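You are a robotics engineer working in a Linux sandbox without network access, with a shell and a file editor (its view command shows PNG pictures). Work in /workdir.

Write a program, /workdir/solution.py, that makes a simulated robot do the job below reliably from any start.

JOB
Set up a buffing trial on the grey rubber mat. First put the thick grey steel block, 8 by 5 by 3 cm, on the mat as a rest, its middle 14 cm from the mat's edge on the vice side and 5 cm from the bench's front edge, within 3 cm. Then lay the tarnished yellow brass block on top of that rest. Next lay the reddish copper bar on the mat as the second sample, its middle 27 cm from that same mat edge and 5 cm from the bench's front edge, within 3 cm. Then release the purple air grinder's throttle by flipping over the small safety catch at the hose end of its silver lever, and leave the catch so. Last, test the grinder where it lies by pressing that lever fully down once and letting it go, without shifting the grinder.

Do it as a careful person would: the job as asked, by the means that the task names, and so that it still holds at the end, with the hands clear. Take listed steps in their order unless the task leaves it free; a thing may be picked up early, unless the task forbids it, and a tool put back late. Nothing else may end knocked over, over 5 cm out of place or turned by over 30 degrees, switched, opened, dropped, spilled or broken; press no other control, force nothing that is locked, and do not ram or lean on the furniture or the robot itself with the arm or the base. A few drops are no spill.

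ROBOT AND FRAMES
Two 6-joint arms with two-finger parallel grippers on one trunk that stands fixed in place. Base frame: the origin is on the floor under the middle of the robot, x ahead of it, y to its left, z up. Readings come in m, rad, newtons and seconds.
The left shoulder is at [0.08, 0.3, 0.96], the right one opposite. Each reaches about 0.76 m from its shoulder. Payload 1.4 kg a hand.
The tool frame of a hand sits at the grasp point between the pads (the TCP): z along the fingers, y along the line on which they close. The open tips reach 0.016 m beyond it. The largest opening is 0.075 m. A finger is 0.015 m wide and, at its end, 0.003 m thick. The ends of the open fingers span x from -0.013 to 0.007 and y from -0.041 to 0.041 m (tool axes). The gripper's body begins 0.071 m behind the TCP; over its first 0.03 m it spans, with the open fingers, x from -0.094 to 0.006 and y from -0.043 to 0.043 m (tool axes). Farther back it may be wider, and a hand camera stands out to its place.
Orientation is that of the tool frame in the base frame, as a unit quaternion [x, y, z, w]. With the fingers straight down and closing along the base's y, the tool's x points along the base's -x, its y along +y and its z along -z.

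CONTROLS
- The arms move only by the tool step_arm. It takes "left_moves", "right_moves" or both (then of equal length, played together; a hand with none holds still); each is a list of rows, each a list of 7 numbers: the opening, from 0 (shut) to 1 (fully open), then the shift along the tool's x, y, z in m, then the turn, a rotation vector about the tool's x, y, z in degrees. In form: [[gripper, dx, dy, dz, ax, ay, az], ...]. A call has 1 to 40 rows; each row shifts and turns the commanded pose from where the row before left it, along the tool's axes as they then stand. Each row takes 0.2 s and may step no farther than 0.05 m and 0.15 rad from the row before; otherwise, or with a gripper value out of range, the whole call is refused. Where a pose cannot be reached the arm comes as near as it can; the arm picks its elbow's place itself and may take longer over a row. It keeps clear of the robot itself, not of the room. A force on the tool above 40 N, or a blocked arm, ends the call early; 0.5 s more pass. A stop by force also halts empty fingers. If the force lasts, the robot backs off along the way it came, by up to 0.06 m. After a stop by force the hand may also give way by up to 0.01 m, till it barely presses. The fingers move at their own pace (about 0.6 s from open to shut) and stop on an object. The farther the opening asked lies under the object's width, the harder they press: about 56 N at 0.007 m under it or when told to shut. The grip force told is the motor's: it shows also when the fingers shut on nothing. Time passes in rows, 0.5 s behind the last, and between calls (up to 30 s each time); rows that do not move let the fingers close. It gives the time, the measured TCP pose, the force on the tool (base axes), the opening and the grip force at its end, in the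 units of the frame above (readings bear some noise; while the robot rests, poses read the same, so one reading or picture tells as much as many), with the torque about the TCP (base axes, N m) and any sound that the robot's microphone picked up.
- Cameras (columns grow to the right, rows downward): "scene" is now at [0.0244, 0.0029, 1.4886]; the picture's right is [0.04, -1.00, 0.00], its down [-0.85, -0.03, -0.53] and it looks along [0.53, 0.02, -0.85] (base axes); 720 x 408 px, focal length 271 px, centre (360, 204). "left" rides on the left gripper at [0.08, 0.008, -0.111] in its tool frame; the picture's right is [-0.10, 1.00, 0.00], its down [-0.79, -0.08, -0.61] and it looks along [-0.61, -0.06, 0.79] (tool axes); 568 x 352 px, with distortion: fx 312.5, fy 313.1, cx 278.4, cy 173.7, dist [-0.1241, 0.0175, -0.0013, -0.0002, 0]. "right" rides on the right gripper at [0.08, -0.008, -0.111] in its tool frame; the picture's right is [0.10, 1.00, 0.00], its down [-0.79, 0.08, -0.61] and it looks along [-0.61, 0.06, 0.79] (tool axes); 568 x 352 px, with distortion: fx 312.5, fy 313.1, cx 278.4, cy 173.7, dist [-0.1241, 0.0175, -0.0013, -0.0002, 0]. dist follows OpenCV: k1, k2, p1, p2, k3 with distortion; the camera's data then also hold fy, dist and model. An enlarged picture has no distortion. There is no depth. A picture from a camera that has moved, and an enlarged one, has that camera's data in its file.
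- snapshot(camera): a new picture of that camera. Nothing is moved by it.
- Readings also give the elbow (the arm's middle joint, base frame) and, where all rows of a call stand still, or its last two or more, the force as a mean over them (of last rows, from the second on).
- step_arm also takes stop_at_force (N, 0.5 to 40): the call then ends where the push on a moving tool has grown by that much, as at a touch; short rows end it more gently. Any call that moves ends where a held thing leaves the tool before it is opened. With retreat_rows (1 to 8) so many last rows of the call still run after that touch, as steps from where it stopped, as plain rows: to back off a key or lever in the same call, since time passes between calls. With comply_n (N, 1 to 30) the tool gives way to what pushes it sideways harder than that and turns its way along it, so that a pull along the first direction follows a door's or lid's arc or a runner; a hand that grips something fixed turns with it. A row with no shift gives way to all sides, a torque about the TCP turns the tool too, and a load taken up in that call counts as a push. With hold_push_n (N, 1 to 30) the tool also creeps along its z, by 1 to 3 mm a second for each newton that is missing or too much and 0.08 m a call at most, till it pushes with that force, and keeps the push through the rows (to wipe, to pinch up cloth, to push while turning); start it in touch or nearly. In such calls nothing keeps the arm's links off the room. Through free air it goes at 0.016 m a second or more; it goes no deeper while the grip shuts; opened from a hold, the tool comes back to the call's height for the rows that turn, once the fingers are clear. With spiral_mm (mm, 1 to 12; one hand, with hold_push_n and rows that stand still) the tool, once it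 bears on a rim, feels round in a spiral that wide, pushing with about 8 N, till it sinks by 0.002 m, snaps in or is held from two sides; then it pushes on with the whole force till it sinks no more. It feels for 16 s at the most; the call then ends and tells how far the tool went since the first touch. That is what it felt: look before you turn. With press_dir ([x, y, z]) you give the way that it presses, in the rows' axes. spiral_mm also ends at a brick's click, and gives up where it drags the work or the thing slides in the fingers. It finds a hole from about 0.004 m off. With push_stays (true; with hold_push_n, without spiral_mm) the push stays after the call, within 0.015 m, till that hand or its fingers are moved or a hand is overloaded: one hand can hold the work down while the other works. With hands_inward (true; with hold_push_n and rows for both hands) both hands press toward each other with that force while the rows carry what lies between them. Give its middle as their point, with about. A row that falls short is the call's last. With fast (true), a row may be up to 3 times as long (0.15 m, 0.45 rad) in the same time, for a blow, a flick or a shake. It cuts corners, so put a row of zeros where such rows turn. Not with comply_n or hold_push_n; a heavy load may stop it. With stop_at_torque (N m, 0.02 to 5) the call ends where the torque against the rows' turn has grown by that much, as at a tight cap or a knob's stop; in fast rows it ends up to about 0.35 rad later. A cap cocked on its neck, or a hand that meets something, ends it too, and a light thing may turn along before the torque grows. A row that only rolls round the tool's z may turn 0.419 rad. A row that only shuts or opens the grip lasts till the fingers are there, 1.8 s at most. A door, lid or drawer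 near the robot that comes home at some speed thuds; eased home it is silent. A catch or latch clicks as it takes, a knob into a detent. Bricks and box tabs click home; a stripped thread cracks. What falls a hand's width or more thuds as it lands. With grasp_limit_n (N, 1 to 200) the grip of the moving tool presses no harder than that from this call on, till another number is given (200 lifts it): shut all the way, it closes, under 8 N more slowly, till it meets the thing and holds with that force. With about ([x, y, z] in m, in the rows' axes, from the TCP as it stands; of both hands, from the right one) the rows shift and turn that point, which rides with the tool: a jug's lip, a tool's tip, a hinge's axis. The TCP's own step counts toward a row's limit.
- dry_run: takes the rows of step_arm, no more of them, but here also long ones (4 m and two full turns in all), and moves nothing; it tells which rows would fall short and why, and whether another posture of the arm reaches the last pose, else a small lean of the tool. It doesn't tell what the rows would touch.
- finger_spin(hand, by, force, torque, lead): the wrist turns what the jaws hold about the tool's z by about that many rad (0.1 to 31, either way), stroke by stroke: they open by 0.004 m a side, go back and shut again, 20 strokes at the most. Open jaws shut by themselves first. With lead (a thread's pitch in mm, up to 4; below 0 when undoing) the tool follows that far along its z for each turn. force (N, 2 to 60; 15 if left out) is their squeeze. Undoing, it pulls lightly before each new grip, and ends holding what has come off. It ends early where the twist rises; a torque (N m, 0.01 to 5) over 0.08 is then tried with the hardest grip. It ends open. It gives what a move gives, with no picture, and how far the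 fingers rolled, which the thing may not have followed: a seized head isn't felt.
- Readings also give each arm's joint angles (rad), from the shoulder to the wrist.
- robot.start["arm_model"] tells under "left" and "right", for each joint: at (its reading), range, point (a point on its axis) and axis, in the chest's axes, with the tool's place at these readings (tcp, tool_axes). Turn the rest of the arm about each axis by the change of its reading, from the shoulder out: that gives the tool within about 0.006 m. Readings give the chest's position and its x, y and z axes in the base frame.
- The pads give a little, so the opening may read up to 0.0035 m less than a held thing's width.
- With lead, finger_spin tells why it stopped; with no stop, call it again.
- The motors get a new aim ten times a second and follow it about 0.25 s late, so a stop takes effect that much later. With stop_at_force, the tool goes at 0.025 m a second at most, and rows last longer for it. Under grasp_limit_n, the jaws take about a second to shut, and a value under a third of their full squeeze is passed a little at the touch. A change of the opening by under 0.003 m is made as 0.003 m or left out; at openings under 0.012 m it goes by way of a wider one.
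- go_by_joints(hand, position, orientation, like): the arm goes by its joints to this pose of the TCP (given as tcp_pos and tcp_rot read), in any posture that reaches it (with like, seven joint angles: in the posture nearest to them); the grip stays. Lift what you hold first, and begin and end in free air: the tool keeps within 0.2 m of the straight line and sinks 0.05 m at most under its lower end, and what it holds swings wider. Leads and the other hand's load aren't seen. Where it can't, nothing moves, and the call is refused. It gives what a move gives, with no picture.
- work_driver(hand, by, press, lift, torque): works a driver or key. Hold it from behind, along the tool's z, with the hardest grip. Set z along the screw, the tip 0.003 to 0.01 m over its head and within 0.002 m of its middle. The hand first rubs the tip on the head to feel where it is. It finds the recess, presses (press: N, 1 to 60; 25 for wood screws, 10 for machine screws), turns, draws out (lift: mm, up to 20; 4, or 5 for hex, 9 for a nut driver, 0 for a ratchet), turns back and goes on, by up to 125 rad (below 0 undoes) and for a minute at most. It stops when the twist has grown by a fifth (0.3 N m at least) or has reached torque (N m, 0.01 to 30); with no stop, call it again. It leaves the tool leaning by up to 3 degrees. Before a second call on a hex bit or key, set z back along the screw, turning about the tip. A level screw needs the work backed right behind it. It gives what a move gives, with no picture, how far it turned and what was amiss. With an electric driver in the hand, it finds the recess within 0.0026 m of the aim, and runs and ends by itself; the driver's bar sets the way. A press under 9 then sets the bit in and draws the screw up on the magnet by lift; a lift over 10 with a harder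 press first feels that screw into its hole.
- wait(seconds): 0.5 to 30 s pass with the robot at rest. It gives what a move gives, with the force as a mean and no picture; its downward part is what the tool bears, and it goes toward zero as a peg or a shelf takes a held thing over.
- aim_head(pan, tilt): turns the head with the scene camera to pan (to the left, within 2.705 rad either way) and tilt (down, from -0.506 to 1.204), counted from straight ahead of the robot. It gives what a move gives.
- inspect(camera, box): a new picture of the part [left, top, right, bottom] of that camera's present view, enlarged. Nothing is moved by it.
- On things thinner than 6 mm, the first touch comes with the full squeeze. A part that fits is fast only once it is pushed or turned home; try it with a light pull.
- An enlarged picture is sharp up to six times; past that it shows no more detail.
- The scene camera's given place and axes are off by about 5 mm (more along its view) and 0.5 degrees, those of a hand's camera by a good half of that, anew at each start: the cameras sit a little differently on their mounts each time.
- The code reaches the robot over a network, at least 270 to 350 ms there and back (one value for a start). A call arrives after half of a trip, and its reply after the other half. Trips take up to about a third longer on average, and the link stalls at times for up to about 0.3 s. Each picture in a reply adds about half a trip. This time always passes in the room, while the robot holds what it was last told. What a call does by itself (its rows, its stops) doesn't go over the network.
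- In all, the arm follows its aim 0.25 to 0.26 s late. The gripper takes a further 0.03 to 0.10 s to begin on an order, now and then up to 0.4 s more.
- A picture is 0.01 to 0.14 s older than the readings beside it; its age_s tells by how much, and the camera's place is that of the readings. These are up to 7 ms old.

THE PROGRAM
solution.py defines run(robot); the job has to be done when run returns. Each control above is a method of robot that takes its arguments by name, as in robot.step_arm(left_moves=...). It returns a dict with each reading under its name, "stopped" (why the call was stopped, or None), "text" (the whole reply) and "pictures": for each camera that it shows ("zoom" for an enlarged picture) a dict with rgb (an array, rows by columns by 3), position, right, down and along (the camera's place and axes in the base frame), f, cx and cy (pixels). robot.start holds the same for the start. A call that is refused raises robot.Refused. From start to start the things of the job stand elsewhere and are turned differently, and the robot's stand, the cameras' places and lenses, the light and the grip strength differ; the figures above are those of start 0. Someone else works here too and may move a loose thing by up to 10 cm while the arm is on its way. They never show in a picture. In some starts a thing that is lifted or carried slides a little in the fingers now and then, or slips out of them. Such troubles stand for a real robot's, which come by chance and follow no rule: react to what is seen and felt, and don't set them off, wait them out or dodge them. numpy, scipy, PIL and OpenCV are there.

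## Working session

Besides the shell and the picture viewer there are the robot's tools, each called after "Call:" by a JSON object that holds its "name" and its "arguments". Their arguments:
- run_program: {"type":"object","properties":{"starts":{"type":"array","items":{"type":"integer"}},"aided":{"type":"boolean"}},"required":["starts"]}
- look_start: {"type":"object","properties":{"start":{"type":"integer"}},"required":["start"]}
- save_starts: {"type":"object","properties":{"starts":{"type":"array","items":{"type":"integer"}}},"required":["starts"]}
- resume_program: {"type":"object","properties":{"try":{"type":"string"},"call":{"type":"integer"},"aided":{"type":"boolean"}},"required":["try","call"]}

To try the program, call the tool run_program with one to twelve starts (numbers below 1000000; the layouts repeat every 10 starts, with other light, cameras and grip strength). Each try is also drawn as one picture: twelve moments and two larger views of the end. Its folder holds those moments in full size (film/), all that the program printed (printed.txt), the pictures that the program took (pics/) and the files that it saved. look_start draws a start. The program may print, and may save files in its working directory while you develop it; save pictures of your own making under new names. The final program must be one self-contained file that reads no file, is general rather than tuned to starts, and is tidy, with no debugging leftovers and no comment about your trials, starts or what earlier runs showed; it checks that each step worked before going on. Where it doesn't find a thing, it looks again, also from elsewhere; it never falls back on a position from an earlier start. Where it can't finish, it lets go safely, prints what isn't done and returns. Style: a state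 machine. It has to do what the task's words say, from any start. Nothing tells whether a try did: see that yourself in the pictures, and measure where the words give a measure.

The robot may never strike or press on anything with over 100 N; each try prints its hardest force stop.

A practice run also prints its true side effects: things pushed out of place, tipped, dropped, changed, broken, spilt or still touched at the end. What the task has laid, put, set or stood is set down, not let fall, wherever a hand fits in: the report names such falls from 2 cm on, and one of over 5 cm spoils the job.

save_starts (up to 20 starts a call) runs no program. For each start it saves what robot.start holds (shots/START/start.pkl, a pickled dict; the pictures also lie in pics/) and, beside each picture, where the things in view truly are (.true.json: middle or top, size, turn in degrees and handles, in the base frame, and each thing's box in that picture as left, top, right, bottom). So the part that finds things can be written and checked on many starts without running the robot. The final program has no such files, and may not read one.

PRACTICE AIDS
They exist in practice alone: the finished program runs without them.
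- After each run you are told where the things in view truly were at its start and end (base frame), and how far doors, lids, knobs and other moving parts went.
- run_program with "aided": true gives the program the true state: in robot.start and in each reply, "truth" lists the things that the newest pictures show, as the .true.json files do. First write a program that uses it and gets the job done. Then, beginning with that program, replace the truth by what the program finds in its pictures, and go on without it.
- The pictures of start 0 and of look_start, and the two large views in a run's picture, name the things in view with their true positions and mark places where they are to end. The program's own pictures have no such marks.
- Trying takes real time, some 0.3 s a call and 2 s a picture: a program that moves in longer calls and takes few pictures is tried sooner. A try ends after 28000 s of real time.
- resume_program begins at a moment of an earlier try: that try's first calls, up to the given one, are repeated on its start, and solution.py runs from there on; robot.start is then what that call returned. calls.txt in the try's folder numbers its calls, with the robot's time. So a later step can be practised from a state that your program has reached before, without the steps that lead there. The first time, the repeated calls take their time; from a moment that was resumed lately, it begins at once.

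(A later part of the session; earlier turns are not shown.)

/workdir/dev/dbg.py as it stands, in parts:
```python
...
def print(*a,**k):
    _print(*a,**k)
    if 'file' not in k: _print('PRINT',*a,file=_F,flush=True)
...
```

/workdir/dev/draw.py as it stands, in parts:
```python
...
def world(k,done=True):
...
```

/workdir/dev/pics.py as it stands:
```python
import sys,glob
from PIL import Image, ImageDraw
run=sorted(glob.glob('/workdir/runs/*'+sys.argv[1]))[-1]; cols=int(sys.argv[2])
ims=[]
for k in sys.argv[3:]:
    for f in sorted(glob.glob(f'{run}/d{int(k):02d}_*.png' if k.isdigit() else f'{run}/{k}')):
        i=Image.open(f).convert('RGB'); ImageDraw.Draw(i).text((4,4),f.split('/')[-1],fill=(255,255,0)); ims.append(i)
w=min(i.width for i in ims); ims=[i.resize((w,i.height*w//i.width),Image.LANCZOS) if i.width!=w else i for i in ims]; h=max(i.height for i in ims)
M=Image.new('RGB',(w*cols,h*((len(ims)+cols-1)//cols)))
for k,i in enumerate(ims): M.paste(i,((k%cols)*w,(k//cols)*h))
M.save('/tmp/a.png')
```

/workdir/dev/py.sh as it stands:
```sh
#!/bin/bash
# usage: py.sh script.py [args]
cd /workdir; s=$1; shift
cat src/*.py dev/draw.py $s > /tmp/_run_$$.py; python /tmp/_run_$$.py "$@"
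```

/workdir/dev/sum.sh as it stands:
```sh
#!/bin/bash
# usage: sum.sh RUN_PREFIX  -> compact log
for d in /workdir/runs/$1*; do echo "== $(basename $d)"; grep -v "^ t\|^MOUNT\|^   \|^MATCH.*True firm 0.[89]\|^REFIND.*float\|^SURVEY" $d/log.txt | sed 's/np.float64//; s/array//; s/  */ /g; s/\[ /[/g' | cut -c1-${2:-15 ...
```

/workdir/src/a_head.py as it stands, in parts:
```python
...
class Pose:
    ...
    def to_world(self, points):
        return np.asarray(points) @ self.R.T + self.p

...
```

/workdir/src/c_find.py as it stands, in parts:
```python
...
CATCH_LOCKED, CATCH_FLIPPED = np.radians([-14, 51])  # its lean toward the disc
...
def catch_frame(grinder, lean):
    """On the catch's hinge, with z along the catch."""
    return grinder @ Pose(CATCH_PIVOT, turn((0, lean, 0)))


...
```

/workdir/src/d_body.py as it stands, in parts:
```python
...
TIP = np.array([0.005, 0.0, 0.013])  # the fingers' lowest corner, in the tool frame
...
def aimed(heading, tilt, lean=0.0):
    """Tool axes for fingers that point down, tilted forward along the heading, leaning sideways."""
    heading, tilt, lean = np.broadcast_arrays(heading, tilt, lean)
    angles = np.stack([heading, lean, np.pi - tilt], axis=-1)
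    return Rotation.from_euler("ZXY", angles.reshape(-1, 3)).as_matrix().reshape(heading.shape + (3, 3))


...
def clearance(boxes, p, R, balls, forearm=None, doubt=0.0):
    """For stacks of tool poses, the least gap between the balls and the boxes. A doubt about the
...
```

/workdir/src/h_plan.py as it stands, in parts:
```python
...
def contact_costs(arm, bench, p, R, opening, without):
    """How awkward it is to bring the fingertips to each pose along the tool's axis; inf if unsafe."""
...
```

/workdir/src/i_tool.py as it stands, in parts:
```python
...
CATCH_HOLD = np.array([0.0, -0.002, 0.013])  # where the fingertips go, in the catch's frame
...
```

Call:
{"name": "run_program", "arguments": {"starts": [5,3,31,32], "aided": true}}

```text
start 5: the program ran to its end; ended at 321 s after 157 calls; force stops 0; side effects: none; picture: runs/030_start5/film.png
truly, at the start (base frame, m): rough steel block middle [0.54, 0.121, 0.895], turned -142.0 degrees; rubber bench mat top [0.575, -0.26, 0.888], turned -90.0 degrees; tarnished brass block middle [0.645, 0.107, 0.89], turned -25.0 degrees; tarnished copper bar middle [0.578, 0.218, 0.888], turned 0.0 degrees; throttle safety catch middle [0.643, -0.137, 0.948], turned to -0.0 degrees (shut 0.0, open 65.0); throttle lever middle [0.651, -0.099, 0.942], turned to -0.0 degrees (shut 0.0, open 10.0); vice handle middle [0.374, 0.338, 0.933], turned to -39.4 degrees (shut 0.0, open 360.0); vice tommy bar middle [0.371, 0.38, 0.882], slid to -0.0 (shut 0.0, open 0.132); lamp power switch middle [0.479, -0.1, 0.767], turned to 14.0 degrees (shut -14.0, open 14.0); air hose coupler middle [0.63, -0.197, 0.908], turned -12.0 degrees; coupler locking sleeve middle [0.634, -0.176, 0.908], slid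 to -0.0 (shut 0.0, open 0.005); vice jaw middle [0.468, 0.338, 0.955], slid to -0.0004 (shut -0.036, open 0.07); aluminium workpiece middle [0.48, 0.335, 1.023], turned -90.0 degrees; rubber bench mat middle [0.731, -0.344, 0.884], turned -91.0 degrees; air die grinder middle [0.652, -0.093, 0.912], turned -12.0 degrees; grinder spindle middle [0.681, 0.036, 0.909], turned to 0.0 degrees (shut 0.0, open 360.0)
truly, at the end (base frame, m): rough steel block middle [0.552, -0.12, 0.903], turned -105.0 degrees; rubber bench mat top [0.575, -0.26, 0.888], turned -90.0 degrees; tarnished brass block middle [0.555, -0.119, 0.928], turned 67.0 degrees; tarnished copper bar middle [0.578, 0.218, 0.888], turned 0.0 degrees; throttle safety catch middle [0.643, -0.137, 0.948], turned to -0.0 degrees (shut 0.0, open 65.0); throttle lever middle [0.651, -0.099, 0.942], turned to -0.0 degrees (shut 0.0, open 10.0); vice handle middle [0.374, 0.338, 0.933], turned to -39.4 degrees (shut 0.0, open 360.0); vice tommy bar middle [0.371, 0.38, 0.882], slid to -0.0 (shut 0.0, open 0.132); aluminium workpiece middle [0.48, 0.335, 1.023], turned -90.0 degrees; vice jaw middle [0.468, 0.338, 0.955], slid to -0.0004 (shut -0.036, open 0.07)
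truly, parts that move: throttle safety catch turns from 0 (shut) to 65 (open) degrees: -0 at the start, -0 to -0 on the way, -0 at the end; throttle lever turns from 0 (shut) to 10 (open) degrees: -0 at the start, -0 to -0 on the way, -0 at the end; vice handle turns from 0 (shut) to 360 (open) degrees: -39.4 at the start, -39.4 to -39.4 on the way, -39.4 at the end; vice tommy bar slides from 0 (shut) to 132 (open) mm: -0 at the start, -0 to -0 on the way, -0 at the end; lamp power switch turns from -14 (shut) to 14 (open) degrees: 14 at the start, 14 to 14 on the way, 14 at the end; coupler locking sleeve slides from 0 (shut) to 5 (open) mm: -0 at the start, -0 to -0 on the way, -0 at the end; vice jaw slides from -36 (shut) to 70 (open) mm: -0.4 at the start, -0.4 to -0.4 on the way, -0.4 at the end; grinder spindle turns from 0 (shut) to 360 (open) degrees: 0 at the start, 0 to 0 on the way, 0 at the end
choose: no safe way was found to move the copper
choose: no safe way was found to move the copper
choose: no safe way was found to move the copper
choose: no safe way was found to move the copper
choose: no safe way was found to move the copper
Not done: copper, catch, lever

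start 3: the program ran to its end; ended at 527 s after 252 calls; force stops 0; side effects: none; picture: runs/030_start3/film.png
truly, at the start (base frame, m): rough steel block middle [0.491, 0.155, 0.895], turned 34.0 degrees; rubber bench mat top [0.525, -0.21, 0.888], turned -90.0 degrees; tarnished brass block middle [0.618, 0.163, 0.89], turned 36.0 degrees; tarnished copper bar middle [0.529, 0.266, 0.888], turned 0.0 degrees; throttle lever middle [0.601, -0.049, 0.942], turned to -0.0 degrees (shut 0.0, open 10.0); vice jaw middle [0.418, 0.388, 0.955], slid to -0.0004 (shut -0.036, open 0.07); vice handle middle [0.324, 0.388, 0.933], turned to -39.4 degrees (shut 0.0, open 360.0); vice tommy bar middle [0.321, 0.43, 0.882], slid to -0.0 (shut 0.0, open 0.132); air hose coupler middle [0.58, -0.147, 0.908], turned -12.0 degrees; coupler locking sleeve middle [0.584, -0.126, 0.908], slid to -0.0 (shut 0.0, open 0.005); fine buffing disc middle [0.635, 0.107, 0.909], turned -12.0 degrees; lamp power switch middle [0.429, -0.05, 0.767], turned to 14.0 degrees (shut -14.0, open 14.0); grinder spindle middle [0.631, 0.086, 0.909], turned to 0.0 degrees (shut 0.0, open 360.0); rubber bench mat middle [0.681, -0.294, 0.884], turned -91.0 degrees; air die grinder middle [0.602, -0.043, 0.912], turned -12.0 degrees; steel bushing middle [0.725, 0.088, 0.888], turned -90.0 degrees
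truly, at the end (base frame, m): rough steel block middle [0.496, -0.077, 0.903], turned -84.0 degrees; rubber bench mat top [0.525, -0.21, 0.888], turned -90.0 degrees; tarnished brass block middle [0.496, -0.078, 0.928], turned -75.0 degrees; tarnished copper bar middle [0.497, -0.203, 0.896], turned 60.0 degrees; throttle lever middle [0.601, -0.049, 0.942], turned to -0.0 degrees (shut 0.0, open 10.0); vice handle middle [0.324, 0.388, 0.933], turned to -39.4 degrees (shut 0.0, open 360.0); vice tommy bar middle [0.321, 0.43, 0.882], slid to -0.0 (shut 0.0, open 0.132); aluminium workpiece middle [0.43, 0.385, 1.023], turned -90.0 degrees; vice jaw middle [0.418, 0.388, 0.955], slid to -0.0004 (shut -0.036, open 0.07)
truly, parts that move: throttle lever turns from 0 (shut) to 10 (open) degrees: -0 at the start, -0 to -0 on the way, -0 at the end; vice jaw slides from -36 (shut) to 70 (open) mm: -0.4 at the start, -0.4 to -0.4 on the way, -0.4 at the end; vice handle turns from 0 (shut) to 360 (open) degrees: -39.4 at the start, -39.4 to -39.4 on the way, -39.4 at the end; vice tommy bar slides from 0 (shut) to 132 (open) mm: -0 at the start, -0 to -0 on the way, -0 at the end; coupler locking sleeve slides from 0 (shut) to 5 (open) mm: -0 at the start, -0 to -0 on the way, -0 at the end; lamp power switch turns from -14 (shut) to 14 (open) degrees: 14 at the start, 14 to 14 on the way, 14 at the end; grinder spindle turns from 0 (shut) to 360 (open) degrees: 0 at the start, 0 to 0.1 on the way, 0.1 at the end; throttle safety catch turns from 0 (shut) to 65 (open) degrees: -0 at the start, -0 to 1.1 on the way, 1.1 at the end
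pinch: the grinder is no longer where it was
pinch: the hand's picture does not match the bench
pinch: the grinder is no longer where it was
pinch: the hand's picture does not match the bench
pinch: the grinder is no longer where it was
Not done: catch, lever

start 31: the program ran to its end; ended at 554 s after 251 calls; force stops 0; side effects: none; picture: runs/030_start31/film.png
truly, at the start (base frame, m): rough steel block middle [0.488, 0.159, 0.895], turned -40.0 degrees; rubber bench mat top [0.525, -0.21, 0.888], turned -90.0 degrees; tarnished brass block middle [0.622, 0.182, 0.89], turned 45.0 degrees; tarnished copper bar middle [0.588, 0.26, 0.888], turned 0.0 degrees; throttle lever middle [0.601, -0.049, 0.942], turned to -0.0 degrees (shut 0.0, open 10.0); vice jaw middle [0.418, 0.388, 0.955], slid to -0.0004 (shut -0.036, open 0.07); vice handle middle [0.324, 0.388, 0.933], turned to -39.4 degrees (shut 0.0, open 360.0); air hose coupler middle [0.58, -0.147, 0.908], turned -12.0 degrees; coupler locking sleeve middle [0.584, -0.126, 0.908], slid to -0.0 (shut 0.0, open 0.005); fine buffing disc middle [0.635, 0.107, 0.909], turned -12.0 degrees; grinder spindle middle [0.631, 0.086, 0.909], turned to 0.0 degrees (shut 0.0, open 360.0); lamp power switch middle [0.429, -0.05, 0.767], turned to 14.0 degrees (shut -14.0, open 14.0); rubber bench mat middle [0.681, -0.294, 0.884], turned -91.0 degrees; air die grinder middle [0.602, -0.043, 0.912], turned -12.0 degrees; steel bushing middle [0.725, 0.088, 0.888], turned -90.0 degrees; stainless rag can middle [0.75, 0.29, 0.971], turned -90.0 degrees
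truly, at the end (base frame, m): rough steel block middle [0.501, -0.076, 0.903], turned -82.0 degrees; rubber bench mat top [0.525, -0.21, 0.888], turned -90.0 degrees; tarnished brass block middle [0.501, -0.075, 0.928], turned -81.0 degrees; tarnished copper bar middle [0.495, -0.208, 0.896], turned 58.0 degrees; throttle safety catch middle [0.593, -0.087, 0.948], turned to 0.4 degrees (shut 0.0, open 65.0); throttle lever middle [0.601, -0.049, 0.942], turned to -0.0 degrees (shut 0.0, open 10.0); vice handle middle [0.324, 0.388, 0.933], turned to -39.4 degrees (shut 0.0, open 360.0); vice tommy bar middle [0.321, 0.43, 0.882], slid to -0.0 (shut 0.0, open 0.132); aluminium workpiece middle [0.43, 0.385, 1.023], turned -90.0 degrees; vice jaw middle [0.418, 0.388, 0.955], slid to -0.0004 (shut -0.036, open 0.07)
truly, parts that move: throttle lever turns from 0 (shut) to 10 (open) degrees: -0 at the start, -0 to -0 on the way, -0 at the end; vice jaw slides from -36 (shut) to 70 (open) mm: -0.4 at the start, -0.4 to -0.4 on the way, -0.4 at the end; vice handle turns from 0 (shut) to 360 (open) degrees: -39.4 at the start, -39.4 to -39.4 on the way, -39.4 at the end; coupler locking sleeve slides from 0 (shut) to 5 (open) mm: -0 at the start, -0 to -0 on the way, -0 at the end; grinder spindle turns from 0 (shut) to 360 (open) degrees: 0 at the start, 0 to 0 on the way, 0 at the end; lamp power switch turns from -14 (shut) to 14 (open) degrees: 14 at the start, 14 to 14 on the way, 14 at the end; vice tommy bar slides from 0 (shut) to 132 (open) mm: -0 at the start, -0 to -0 on the way, -0 at the end; throttle safety catch turns from 0 (shut) to 65 (open) degrees: -0 at the start, -0 to 0.4 on the way, 0.4 at the end
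pinch: the grinder is no longer where it was
pinch: the grinder is no longer where it was
pinch: the grinder is no longer where it was
pinch: the grinder is no longer where it was
pinch: the grinder is no longer where it was
Not done: catch, lever

start 32: the program ran to its end; ended at 445 s after 216 calls; force stops 0; side effects: none; picture: runs/030_start32/film.png
truly, at the start (base frame, m): rough steel block middle [0.511, 0.207, 0.895], turned -173.0 degrees; rubber bench mat top [0.525, -0.16, 0.888], turned -90.0 degrees; tarnished brass block middle [0.606, 0.208, 0.89], turned -180.0 degrees; tarnished copper bar middle [0.568, 0.281, 0.888], turned 0.0 degrees; throttle lever middle [0.601, 0.001, 0.942], turned to -0.0 degrees (shut 0.0, open 10.0); vice jaw middle [0.418, 0.438, 0.955], slid to -0.0004 (shut -0.036, open 0.07); vice handle middle [0.324, 0.438, 0.933], turned to -39.4 degrees (shut 0.0, open 360.0); vice tommy bar middle [0.321, 0.48, 0.882], slid to -0.0 (shut 0.0, open 0.132); aluminium workpiece middle [0.43, 0.435, 1.023], turned -90.0 degrees; air hose coupler middle [0.58, -0.097, 0.908], turned -12.0 degrees; fine buffing disc middle [0.635, 0.157, 0.909], turned -12.0 degrees; grinder spindle middle [0.631, 0.136, 0.909], turned to 0.0 degrees (shut 0.0, open 360.0); rubber bench mat middle [0.681, -0.244, 0.884], turned -91.0 degrees; coupler locking sleeve middle [0.584, -0.076, 0.908], slid to -0.0 (shut 0.0, open 0.005); lamp power switch middle [0.429, 0.0, 0.767], turned to 14.0 degrees (shut -14.0, open 14.0); air die grinder middle [0.602, 0.007, 0.912], turned -12.0 degrees
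truly, at the end (base frame, m): rough steel block middle [0.498, -0.027, 0.903], turned 105.0 degrees; rubber bench mat top [0.525, -0.16, 0.888], turned -90.0 degrees; tarnished brass block middle [0.501, -0.027, 0.928], turned 104.0 degrees; tarnished copper bar middle [0.497, -0.151, 0.896], turned -67.0 degrees; throttle lever middle [0.601, 0.001, 0.942], turned to -0.0 degrees (shut 0.0, open 10.0); vice handle middle [0.324, 0.438, 0.933], turned to -39.4 degrees (shut 0.0, open 360.0); vice tommy bar middle [0.321, 0.48, 0.882], slid to -0.0 (shut 0.0, open 0.132); aluminium workpiece middle [0.43, 0.435, 1.023], turned -90.0 degrees; vice jaw middle [0.418, 0.438, 0.955], slid to -0.0004 (shut -0.036, open 0.07)
truly, parts that move: throttle lever turns from 0 (shut) to 10 (open) degrees: -0 at the start, -0 to -0 on the way, -0 at the end; vice jaw slides from -36 (shut) to 70 (open) mm: -0.4 at the start, -0.4 to -0.4 on the way, -0.4 at the end; vice handle turns from 0 (shut) to 360 (open) degrees: -39.4 at the start, -39.4 to -39.4 on the way, -39.4 at the end; vice tommy bar slides from 0 (shut) to 132 (open) mm: -0 at the start, -0 to -0 on the way, -0 at the end; grinder spindle turns from 0 (shut) to 360 (open) degrees: 0 at the start, 0 to 0 on the way, 0 at the end; coupler locking sleeve slides from 0 (shut) to 5 (open) mm: -0 at the start, -0 to -0 on the way, -0 at the end; lamp power switch turns from -14 (shut) to 14 (open) degrees: 14 at the start, 14 to 14 on the way, 14 at the end; throttle safety catch turns from 0 (shut) to 65 (open) degrees: -0 at the start, -0 to -0 on the way, -0 at the end
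reach: the steel is no longer where it was
pinch: the grinder is no longer where it was
pinch: the grinder is no longer where it was
pinch: the grinder is no longer where it was
pinch: the grinder is no longer where it was
Not done: catch, lever
```

```bash
cd /workdir; dev/sum.sh 030
```

```text
== 030_start3
PLAN steel left q 0 t45 s0 l0 to [50. -140. 23.] -83 1s
PLAN steel left q 0 t49 s0 l0 to [50. -140. 23.] -83 0s
LOAD d06 [0.7 0.3 -0.6] [0. -0. 0.] 0.95
PLAN brass left q 0 t53 s-22 l-11 to [49.5 -143.1 48. ] -76 5s
LOAD d11 [-0.2 1.6 -5.8] [0. 2.7 0. ] 0.99
PLAN copper left q 0 t22 s0 l6 to [50. 90. 8.] 45 3s
PLAN copper left q 0 t29 s0 l6 to [85. 45. 8.] 15 2s
LOAD d16 [1. -0.1 3.6] [0. -8.2 0. ] 0.98
PLAN copper right q 0 t53 s0 l0 to [50. -270. 16.] 59 1s
PLAN copper right q 0 t53 s0 l0 to [50. -270. 16.] 59 0s
LOAD d21 [-2.7 -4. -0.2] [0. 1. 0.] 0.98
TOUCH left [-90. 0. 115.]
PRINT pinch: the grinder is no longer where it was
TOUCH right [-86. 0. 113.]
MATCH d30 False firm 0.00 err [-10. 7.1 1.6][0. -1.7 0.4] 0.2s
PRINT pinch: the hand's picture does not match the bench
TOUCH left [-86. 0. 113.]
PRINT pinch: the grinder is no longer where it was
TOUCH right [-86. 0. 113.]
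MATCH d37 False firm 0.00 err [-11.1 6.7 1.7][0.3 -1.5 -0.2] 0.2s
PRINT pinch: the hand's picture does not match the bench
TOUCH left [-90. 0. 115.]
PRINT pinch: the grinder is no longer where it was
PRINT Not done: catch, lever
SURVEY d42 10s g (([158.1, -90.1, 29. ]), '77 roll 0 lean -12') brass[48.8 -144. 48. ]-75 steel[48.6 -143.3 23. ]-84 copper[49.9 -268.8 16. ]59
 t522.8
== 030_start31
PLAN steel left q 2 t45 s0 l0 to [50. -140. 23.] 97 1s
PLAN steel left q 2 t40 s0 l0 to [50. -140. 23.] 97 1s
LOAD d06 [-0.1 -2.5 -1.3] [-0. -0.5 0. ] 0.85
PLAN brass left q 0 t49 s-22 l-11 to [50.5 -139.7 48. ] -82 6s
PLAN brass left q 0 t53 s-22 l-11 to [50.5 -139.7 48. ] -82 6s
LOAD d11 [-0.2 -2.8 -4.9] [0. 4.4 0. ] 0.99
PLAN copper left q 0 t22 s-10 l0 to [85. 45. 8.] 15 3s
PLAN copper left q 0 t29 s0 l0 to [85. 45. 8.] 30 2s
LOAD d16 [0.5 1. -1.3] [0. -1.8 0. ] 0.91
PLAN copper right q 0 t49 s0 l0 to [50. -270. 16.] 60 1s
PLAN copper right q 0 t53 s0 l0 to [50. -270. 16.] 60 0s
LOAD d21 [-0.9 1.9 -2.7] [0. 2.4 0. ] 0.98
TOUCH left [-90. 0. 117.]
PRINT pinch: the grinder is no longer where it was
TOUCH left [-94. 0. 121.]
PRINT pinch: the grinder is no longer where it was
TOUCH left [-94. 0. 119.]
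PRINT pinch: the grinder is no longer where it was
TOUCH left [-86. -0. 119.]
PRINT pinch: the grinder is no longer where it was
TOUCH left [-90. 0. 119.]
PRINT pinch: the grinder is no longer where it was
PRINT Not done: catch, lever
SURVEY d43 9s g (([155.2, -88.7, 29. ]), '77 roll -2 lean -11') brass[51.2 -139.3 48. ]-82 steel[50. -139.7 23. ]-82 copper[45.4 -270.5 16. ]59
 t549.7
== 030_start32
PLAN steel left q 0 t40 s0 l0 to [50. -140. 23.] -83 1s
PLAN steel left q 0 t45 s0 l0 to [50. -140. 23.] -83 1s
PRINT reach: the steel is no longer where it was
PLAN steel left q 0 t40 s0 l0 to [50. -140. 23.] -75 1s
LOAD d09 [-1.1 1.9 -2.8] [0. -2.4 0. ] 0.85
PLAN brass left q 0 t45 s0 l-6 to [51.1 -142. 48. ] -75 2s
PLAN brass left q 0 t45 s0 l-6 to [51.1 -142. 48. ] -75 1s
LOAD d14 [-1.7 4.8 1.6] [0. -3. 0.] 0.99
MATCH d15 True firm 0.74 err [-7.3 1. 0.6][-1.4 0.2 0.3] 1.3s
PLAN copper left q 0 t53 s0 l0 to [50. -270. 16.] -68 1s
PLAN copper left q 0 t53 s0 l0 to [50. -270. 16.] -68 0s
LOAD d19 [1. -2.9 -3.5] [0. 0.8 0. ] 0.97
TOUCH left [-90. 0. 121.]
PRINT pinch: the grinder is no longer where it was
TOUCH left [-94. 0. 121.]
PRINT pinch: the grinder is no longer where it was
TOUCH left [-90. 0. 121.]
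PRINT pinch: the grinder is no longer where it was
TOUCH left [-90. 0. 121.]
PRINT pinch: the grinder is no longer where it was
PRINT Not done: catch, lever
SURVEY d37 10s g (([157.8, -89.1, 29. ]), '78 roll -0 lean -14') brass[53.1 -141.3 48. ]-75 steel[50.7 -142. 23. ]-75 copper[49.9 -265.1 16. ]-67
 t440.9
== 030_start5
PLAN steel left q 0 t45 s0 l0 to [50. -35. 23.] 0 2s
LOAD d06 [1.9 0.2 0.8] [0. -0.5 0. ] 0.94
PLAN steel right q 0 t40 s0 l0 to [50. -140. 23.] 76 1s
LOAD d11 [1.9 -4. 0.7] [0. -1.4 0. ] 0.97
PLAN brass left q 2 t45 s0 l0 to [50. -35. 18.] 180 4s
PLAN brass left q 2 t45 s0 l0 to [50. -35. 18.] 180 5s
LOAD d16 [-1.6 0.1 0.7] [0. -0.3 -0. ] 0.98
PLAN brass right q 2 t40 s0 l0 to [54.9 -136.9 48. ] -111 1s
LOAD d21 [1.4 -3.7 0.1] [0. -1.1 0. ] 0.99
PRINT choose: no safe way was found to move the copper
PRINT Not done: copper, catch, lever
SURVEY d28 11s g (([158.6, -91.8, 29. ]), '78 roll 1 lean -8') brass[57.7 -135.2 48. ]69 steel[53.3 -135.8 23. ]76 copper[78.9 203.2 8. ]0
 t288.0
```

```bash
cd /workdir; grep -A22 "^TOUCH" runs/030_start32/log.txt | head -16 | cut -c1-190;  grep -A22 "^TOUCH" runs/030_start31/log.txt | head -14 | cut -c1-190; python dev/pics.py 030_start32 2 22 23 24 && cp /tmp/a.png /tmp/b.png; python dev/pics.py 030_start31 2 24 25 26 ;python - <<'EOF'
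from PIL import Image
a=Image.open('/tmp/a.png'); b=Image.open('/tmp/b.png'); M=Image.new('RGB',(a.width,a.height+b.height)); M.paste(b,(0,0)); M.paste(a,(0,b.height)); M.save('/tmp/a.png')
EOF
```

```text
TOUCH left [-90.   0. 121.]
 t275.5 l set_opening<look_out n1 p[ 190.5  483.6 1058.7] lag[1.3 0.5 2.2][0.3 0.1 0.1] w74.6  T[ 497. -151.  896.]
 t281.2 l follow<travel n20 p[ 475.    20.5 1017.4] lag[0.3 1.6 1.3][-0.1  0.1  0.2] w74.6  T[ 497. -151.  896.]
MATCH d22 True firm 0.93 err [-8.4 -0.6 -1.8][-1.   0.5  0.1] 1.6s
 t286.1 l set_opening<come_over n1 p[ 469.3   24.6 1018.9] lag[0.3 1.  1.2][0.  0.2 0.2] w20.1  T[ 497. -151.  896.]
 t288.1 l follow<travel n5 p[566.1 -42.8 998.9] lag[ 0.7 -1.   2.2][-0.1  0.1 -0.1] w20.1  T[ 497. -151.  896.]
 t289.9 l close_in<come_over n5 p[578.1 -42.4 982.5] lag[ 0.5 -0.2  5.5][-0.  -0.2  0.2] w20.1  T[ 497. -151.  896.]
MATCH d23 True firm 0.97 err [-8.9 -0.4 -3.1][-0.2  0.5 -0.1] 0.9s
 t294.4 l close_in<settle n1 p[578.3 -43.7 978.5] lag[ 0.7 -0.7  4.3][-0.1 -0.2  0.2] w20.1  T[ 497. -151.  896.]
 t296.1 l close_in<pinch n4 p[577.7 -38.5 954.1] lag[-0.8  0.7 -1.2][0.5 0.5 0.3] w20.1  T[ 497. -151.  896.]
MATCH d24 True firm 0.93 err [-7.2  0.1 -3.4][-0.5 -0.  -0.4] 1.1s
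PRINT pinch: the grinder is no longer where it was
 t300.2 l relax<recover n2 p[579.4 -37.8 953.6] lag[-0.8  0.9 -1.4][0.5 0.5 0.3] w20.1  T[ 497. -151.  896.]
 t302.2 l follow<park n6 p[536.9 -33.8 988.7] lag[ 0.4 -0.9 -2. ][ 0.4  0.3 -0.3] w20.1  T[ 497. -151.  896.]
 t308.8 l follow<travel n24 p[ 184.8  487.7 1059.3] lag[ 0.1 -0.8  2.8][0.1 0.4 0.1] w20.1  T[ 497. -151.  896.]
    confirm brass 0.99 [-0. -0.  0.]
TOUCH left [-90.   0. 117.]
 t317.2 l set_opening<look_out n1 p[ 186.2  499.3 1050.1] lag[ 0.6 -0.6  1.6][ 0.1 -0.1  0.1] w74.9  T[ 495. -208.  896.]
 t323.4 l follow<travel n22 p[ 487.4  -11.1 1020.4] lag[ 3.3 -1.4  5.2][-0.5 -0.8  0.5] w74.9  T[ 495. -208.  896.]
MATCH d24 True firm 0.91 err [  5.4  14.8 -16.1][ 3.7  4.  -0.7] 2.0s
 t328.8 l set_opening<come_over n1 p[ 498.7   -8.2 1015.9] lag[ 3.  -1.9  5.4][-0.5 -0.8  0.4] w20.0  T[ 495. -208.  896.]
 t331.3 l follow<travel n6 p[565.6 -85.8 994.8] lag[-0.5 -0.1  0.1][0.4 0.3 0.2] w20.0  T[ 495. -208.  896.]
 t333.2 l close_in<come_over n5 p[578.6 -87.4 978.6] lag[-1.4  0.1  0.2][0.4 0.1 0.1] w20.0  T[ 495. -208.  896.]
MATCH d25 True firm 0.97 err [ 10.1   9.9 -21. ][ 5.1  3.4 -1. ] 1.2s
 t338.0 l close_in<settle n2 p[583.5 -91.2 973.2] lag[ 1.8 -2.5 -3.9][0.5 0.2 0.1] w20.0  T[ 495. -208.  896.]
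 t339.3 l close_in<settle n2 p[579.8 -87.7 976.4] lag[ 1.3 -1.8 -4.9][0.6 0.3 0.1] w20.0  T[ 495. -208.  896.]
 t340.6 l close_in<settle n1 p[579.5 -86.9 976.7] lag[ 1.2 -1.1 -6.2][0.9 0.5 0.3] w20.0  T[ 495. -208.  896.]
 t342.2 l close_in<pinch n4 p[579.9 -84.3 958.5] lag[ 0.1 -0.9 -6.5][ 0.6  0.5 -0.1] w20.0  T[ 495. -208.  896.]
MATCH d26 True firm 0.98 err [  9.9  11.1 -21.3][ 4.6  3.6 -0.3] 0.8s
PRINT pinch: the grinder is no longer where it was
```

View /tmp/a.png

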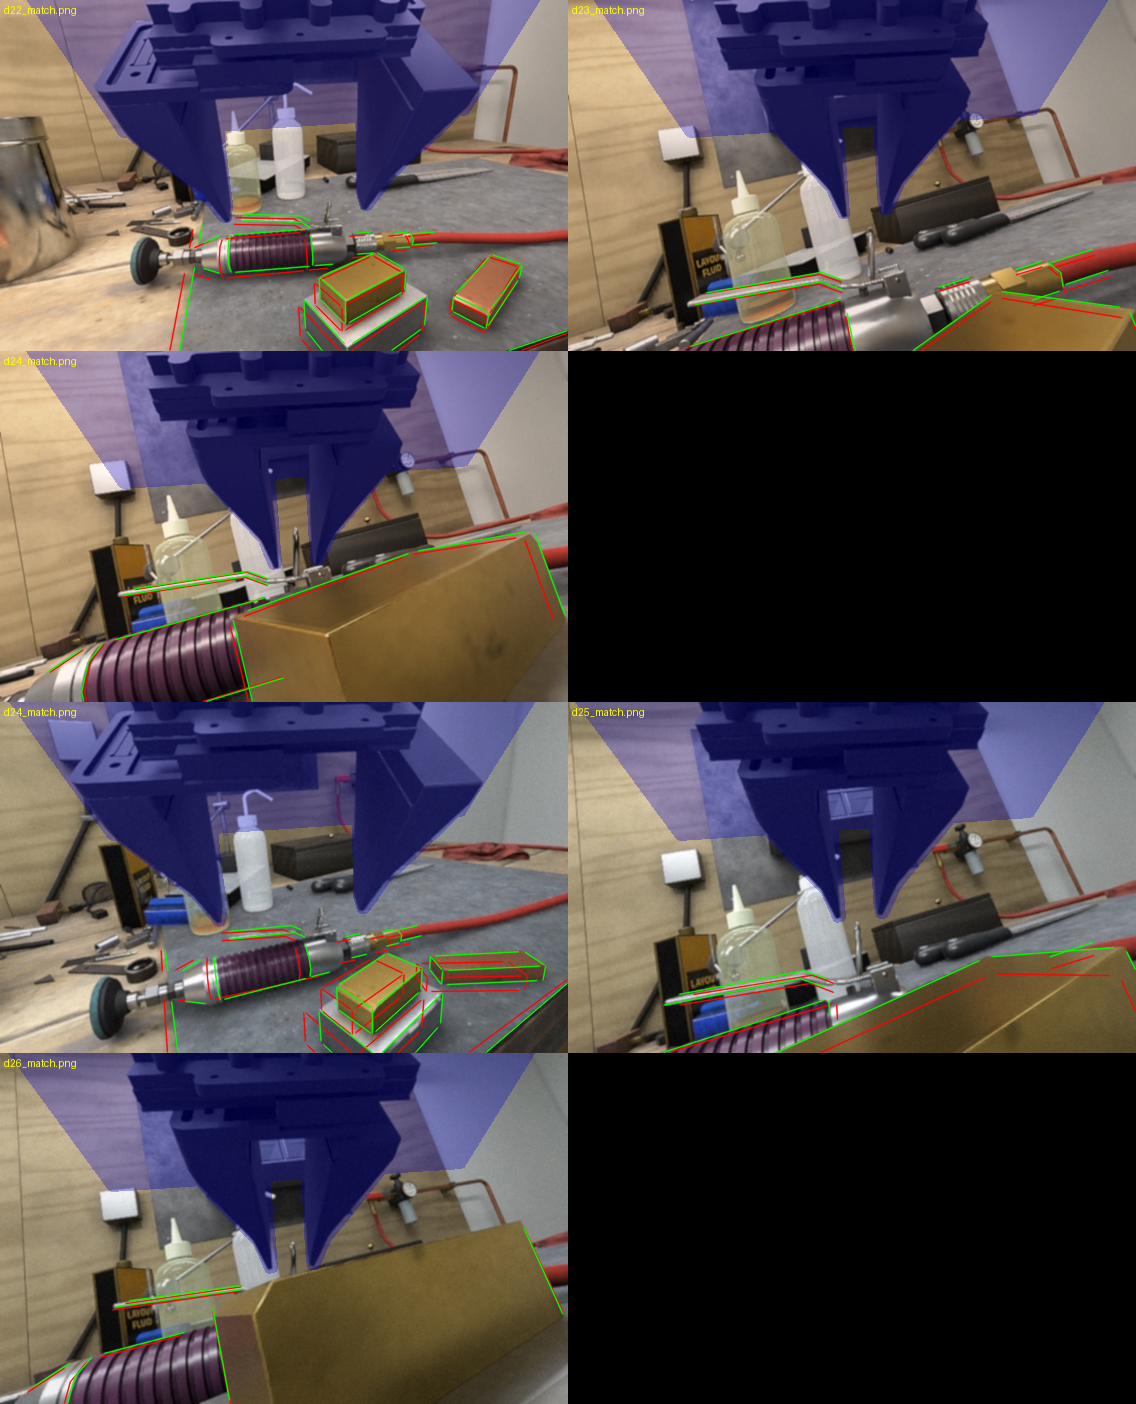

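```bash
cd /workdir; cat > /tmp/t1.py <<'EOF'
np.set_printoptions(precision=0)
for k in (0,2,3,5):
  b,arms=world(k,True)
  g=b.grinder; lean=CATCH_LOCKED+0.07
  frames=[catch_frame(g,a) for a in np.linspace(lean,CATCH_FLIPPED,3)]
  tl=np.arange(35,72,4)
  print('layout',k,'tilts',tl)
  for arm in arms:
    for sw in (-20,-10,0,10,20):
      R=aimed(-np.pi/2+np.radians(sw)+0*tl,np.radians(tl)); p=CATCH_HOLD-R@TIP
      c=sum(contact_costs(arm,b,f.to_world(p),f.R@R,0.02,('grinder',)) for f in frames)
      cam=np.array([[0.083,0,-0.128,0.014]])
      gap=np.min([clearance(list(b.pieces.values()),f.to_world(p),f.R@R,cam) for f in frames],axis=0)
      if np.isfinite(c).any(): print('  ',arm.side,sw,' '.join('   -  ' if not np.isfinite(x) else '%2.0f/%2.0f '%(x,y*1000) for x,y in zip(c,gap)))
EOF
dev/py.sh /tmp/t1.py
```

```text
layout 0 tilts [35 39 43 47 51 55 59 63 67 71]
   left -20    -      -      -    1/45   0/38   3/31   8/24     -      -      -  
   left -10    -      -      -    1/41   0/32   0/23   2/15   6/10  12/ 7  18/ 7 
   left 0    -      -      -    3/41   0/34   0/29   0/24   0/20   2/17   7/11 
   left 10    -      -      -      -    2/42   0/38   0/35   0/30   0/25   0/21 
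   left 20    -      -      -      -      -    3/44   0/39   0/33   0/29   2/27 
   right -10    -      -      -      -      -      -      -      -      -   22/ 7 
   right 0    -      -      -      -      -      -      -      -    4/17   7/11 
   right 10    -      -      -      -      -      -      -    4/30   0/25   0/21 
   right 20    -      -      -      -      -      -      -    3/33   0/29   2/27 
layout 2 tilts [35 39 43 47 51 55 59 63 67 71]
   left -20    -      -      -      -      -    4/31   8/24     -      -      -  
   left -10    -      -      -      -      -    1/23   2/15   6/10  12/ 7  18/ 7 
   left 0    -      -      -      -      -    2/29   0/24   0/20   2/17   7/11 
   left 10    -      -      -      -      -      -    2/35   0/30   0/25   0/21 
   left 20    -      -      -      -      -      -      -    2/33   0/29   2/27 
   right -10    -      -      -      -      -      -      -      -      -   20/ 7 
   right 0    -      -      -      -      -      -      -      -      -    8/11 
   right 10    -      -      -      -      -      -      -      -      -    1/21 
   right 20    -      -      -      -      -      -      -      -      -    3/27 
layout 3 tilts [35 39 43 47 51 55 59 63 67 71]
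   left -20    -      -      -      -      -      -   11/21     -      -      -  
   left -10    -      -      -      -      -      -    5/16   5/12   8/11  15/ 9 
   left 0    -      -      -      -      -      -      -    2/24   0/21   2/16 
   left 10    -      -      -      -      -      -      -      -    2/26   1/22 
   left 20    -      -      -      -      -      -      -      -      -    6/24 
   right -10    -      -      -      -      -      -      -      -   10/11  16/ 9 
   right 0    -      -      -      -      -      -      -    2/24   0/21   2/16 
   right 10    -      -      -      -      -      -      -    2/31   0/26   0/22 
   right 20    -      -      -      -      -      -      -    2/31   0/27   2/24 
layout 5 tilts [35 39 43 47 51 55 59 63 67 71]
   right -10    -      -      -      -      -      -      -    3/25   3/24  10/22 
   right 0    -      -      -      -      -      -      -    2/32   0/28   0/24 
   right 10    -      -      -      -      -      -      -    3/28   0/23   0/20 
   right 20    -      -      -      -      -      -      -    4/19   3/14   4/12 
```

```bash
cd /workdir; grep -A12 "^TOUCH right" runs/030_start3/log.txt | head -13 | cut -c1-170; python dev/pics.py 030_start3 2 25 26 29 30
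```

```text
TOUCH right [-86.   0. 113.]
 t359.2 r set_opening<look_out n1 p[ 182.2 -486.2 1061.6] lag[ 0.5 -3.1  1.1][ 0.   0.2 -0.3] w74.9  T[ 497. -203.  896.]
 t364.8 r follow<travel n19 p[487.6 -42.1 999.4] lag[-0.4  0.4  2.8][0.3 0.1 0. ] w74.9  T[ 497. -203.  896.]
MATCH d28 True firm 0.96 err [-8.4  6.2 -1.8][ 0.7 -1.4 -0.2] 2.1s
 t370.1 r set_opening<come_over n1 p[489.7 -39.6 997.1] lag[-0.2  2.   2.7][ 0.1 -0.   0.4] w19.8  T[ 497. -203.  896.]
 t372.9 r follow<travel n6 p[563.3 -85.  988.5] lag[ 0.4 -1.1 -5. ][-0.2  0.3  0.2] w19.8  T[ 497. -203.  896.]
 t374.6 r close_in<come_over n4 p[575.  -84.6 982.4] lag[-1.3 -0.5 -0.5][-0.2  0.5  0.3] w19.8  T[ 497. -203.  896.]
MATCH d29 True firm 0.97 err [-10.    7.1   1.6][ 0.  -1.7  0.4] 0.9s
 t378.9 r close_in<settle n2 p[577.9 -82.5 982.5] lag[0.5 1.8 2.6][ 0.4 -0.3  0.2] w19.8  T[ 497. -203.  896.]
 t380.6 r close_in<settle n1 p[575.3 -86.3 975.5] lag[-1.2  0.1 -0.7][0.1 0.1 0.2] w19.8  T[ 497. -203.  896.]
 t382.3 r close_in<settle n1 p[576.8 -85.2 978.5] lag[-0.8  0.2  0.4][0.  0.2 0.3] w19.8  T[ 497. -203.  896.]
 t384.1 r close_in<pinch n5 p[577.6 -81.3 959.2] lag[-0.7  0.7  1.4][-0.   0.2  0.6] w19.8  T[ 497. -203.  896.]
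MATCH d30 False firm 0.00 err [-10.    7.1   1.6][ 0.  -1.7  0.4] 0.2s
```

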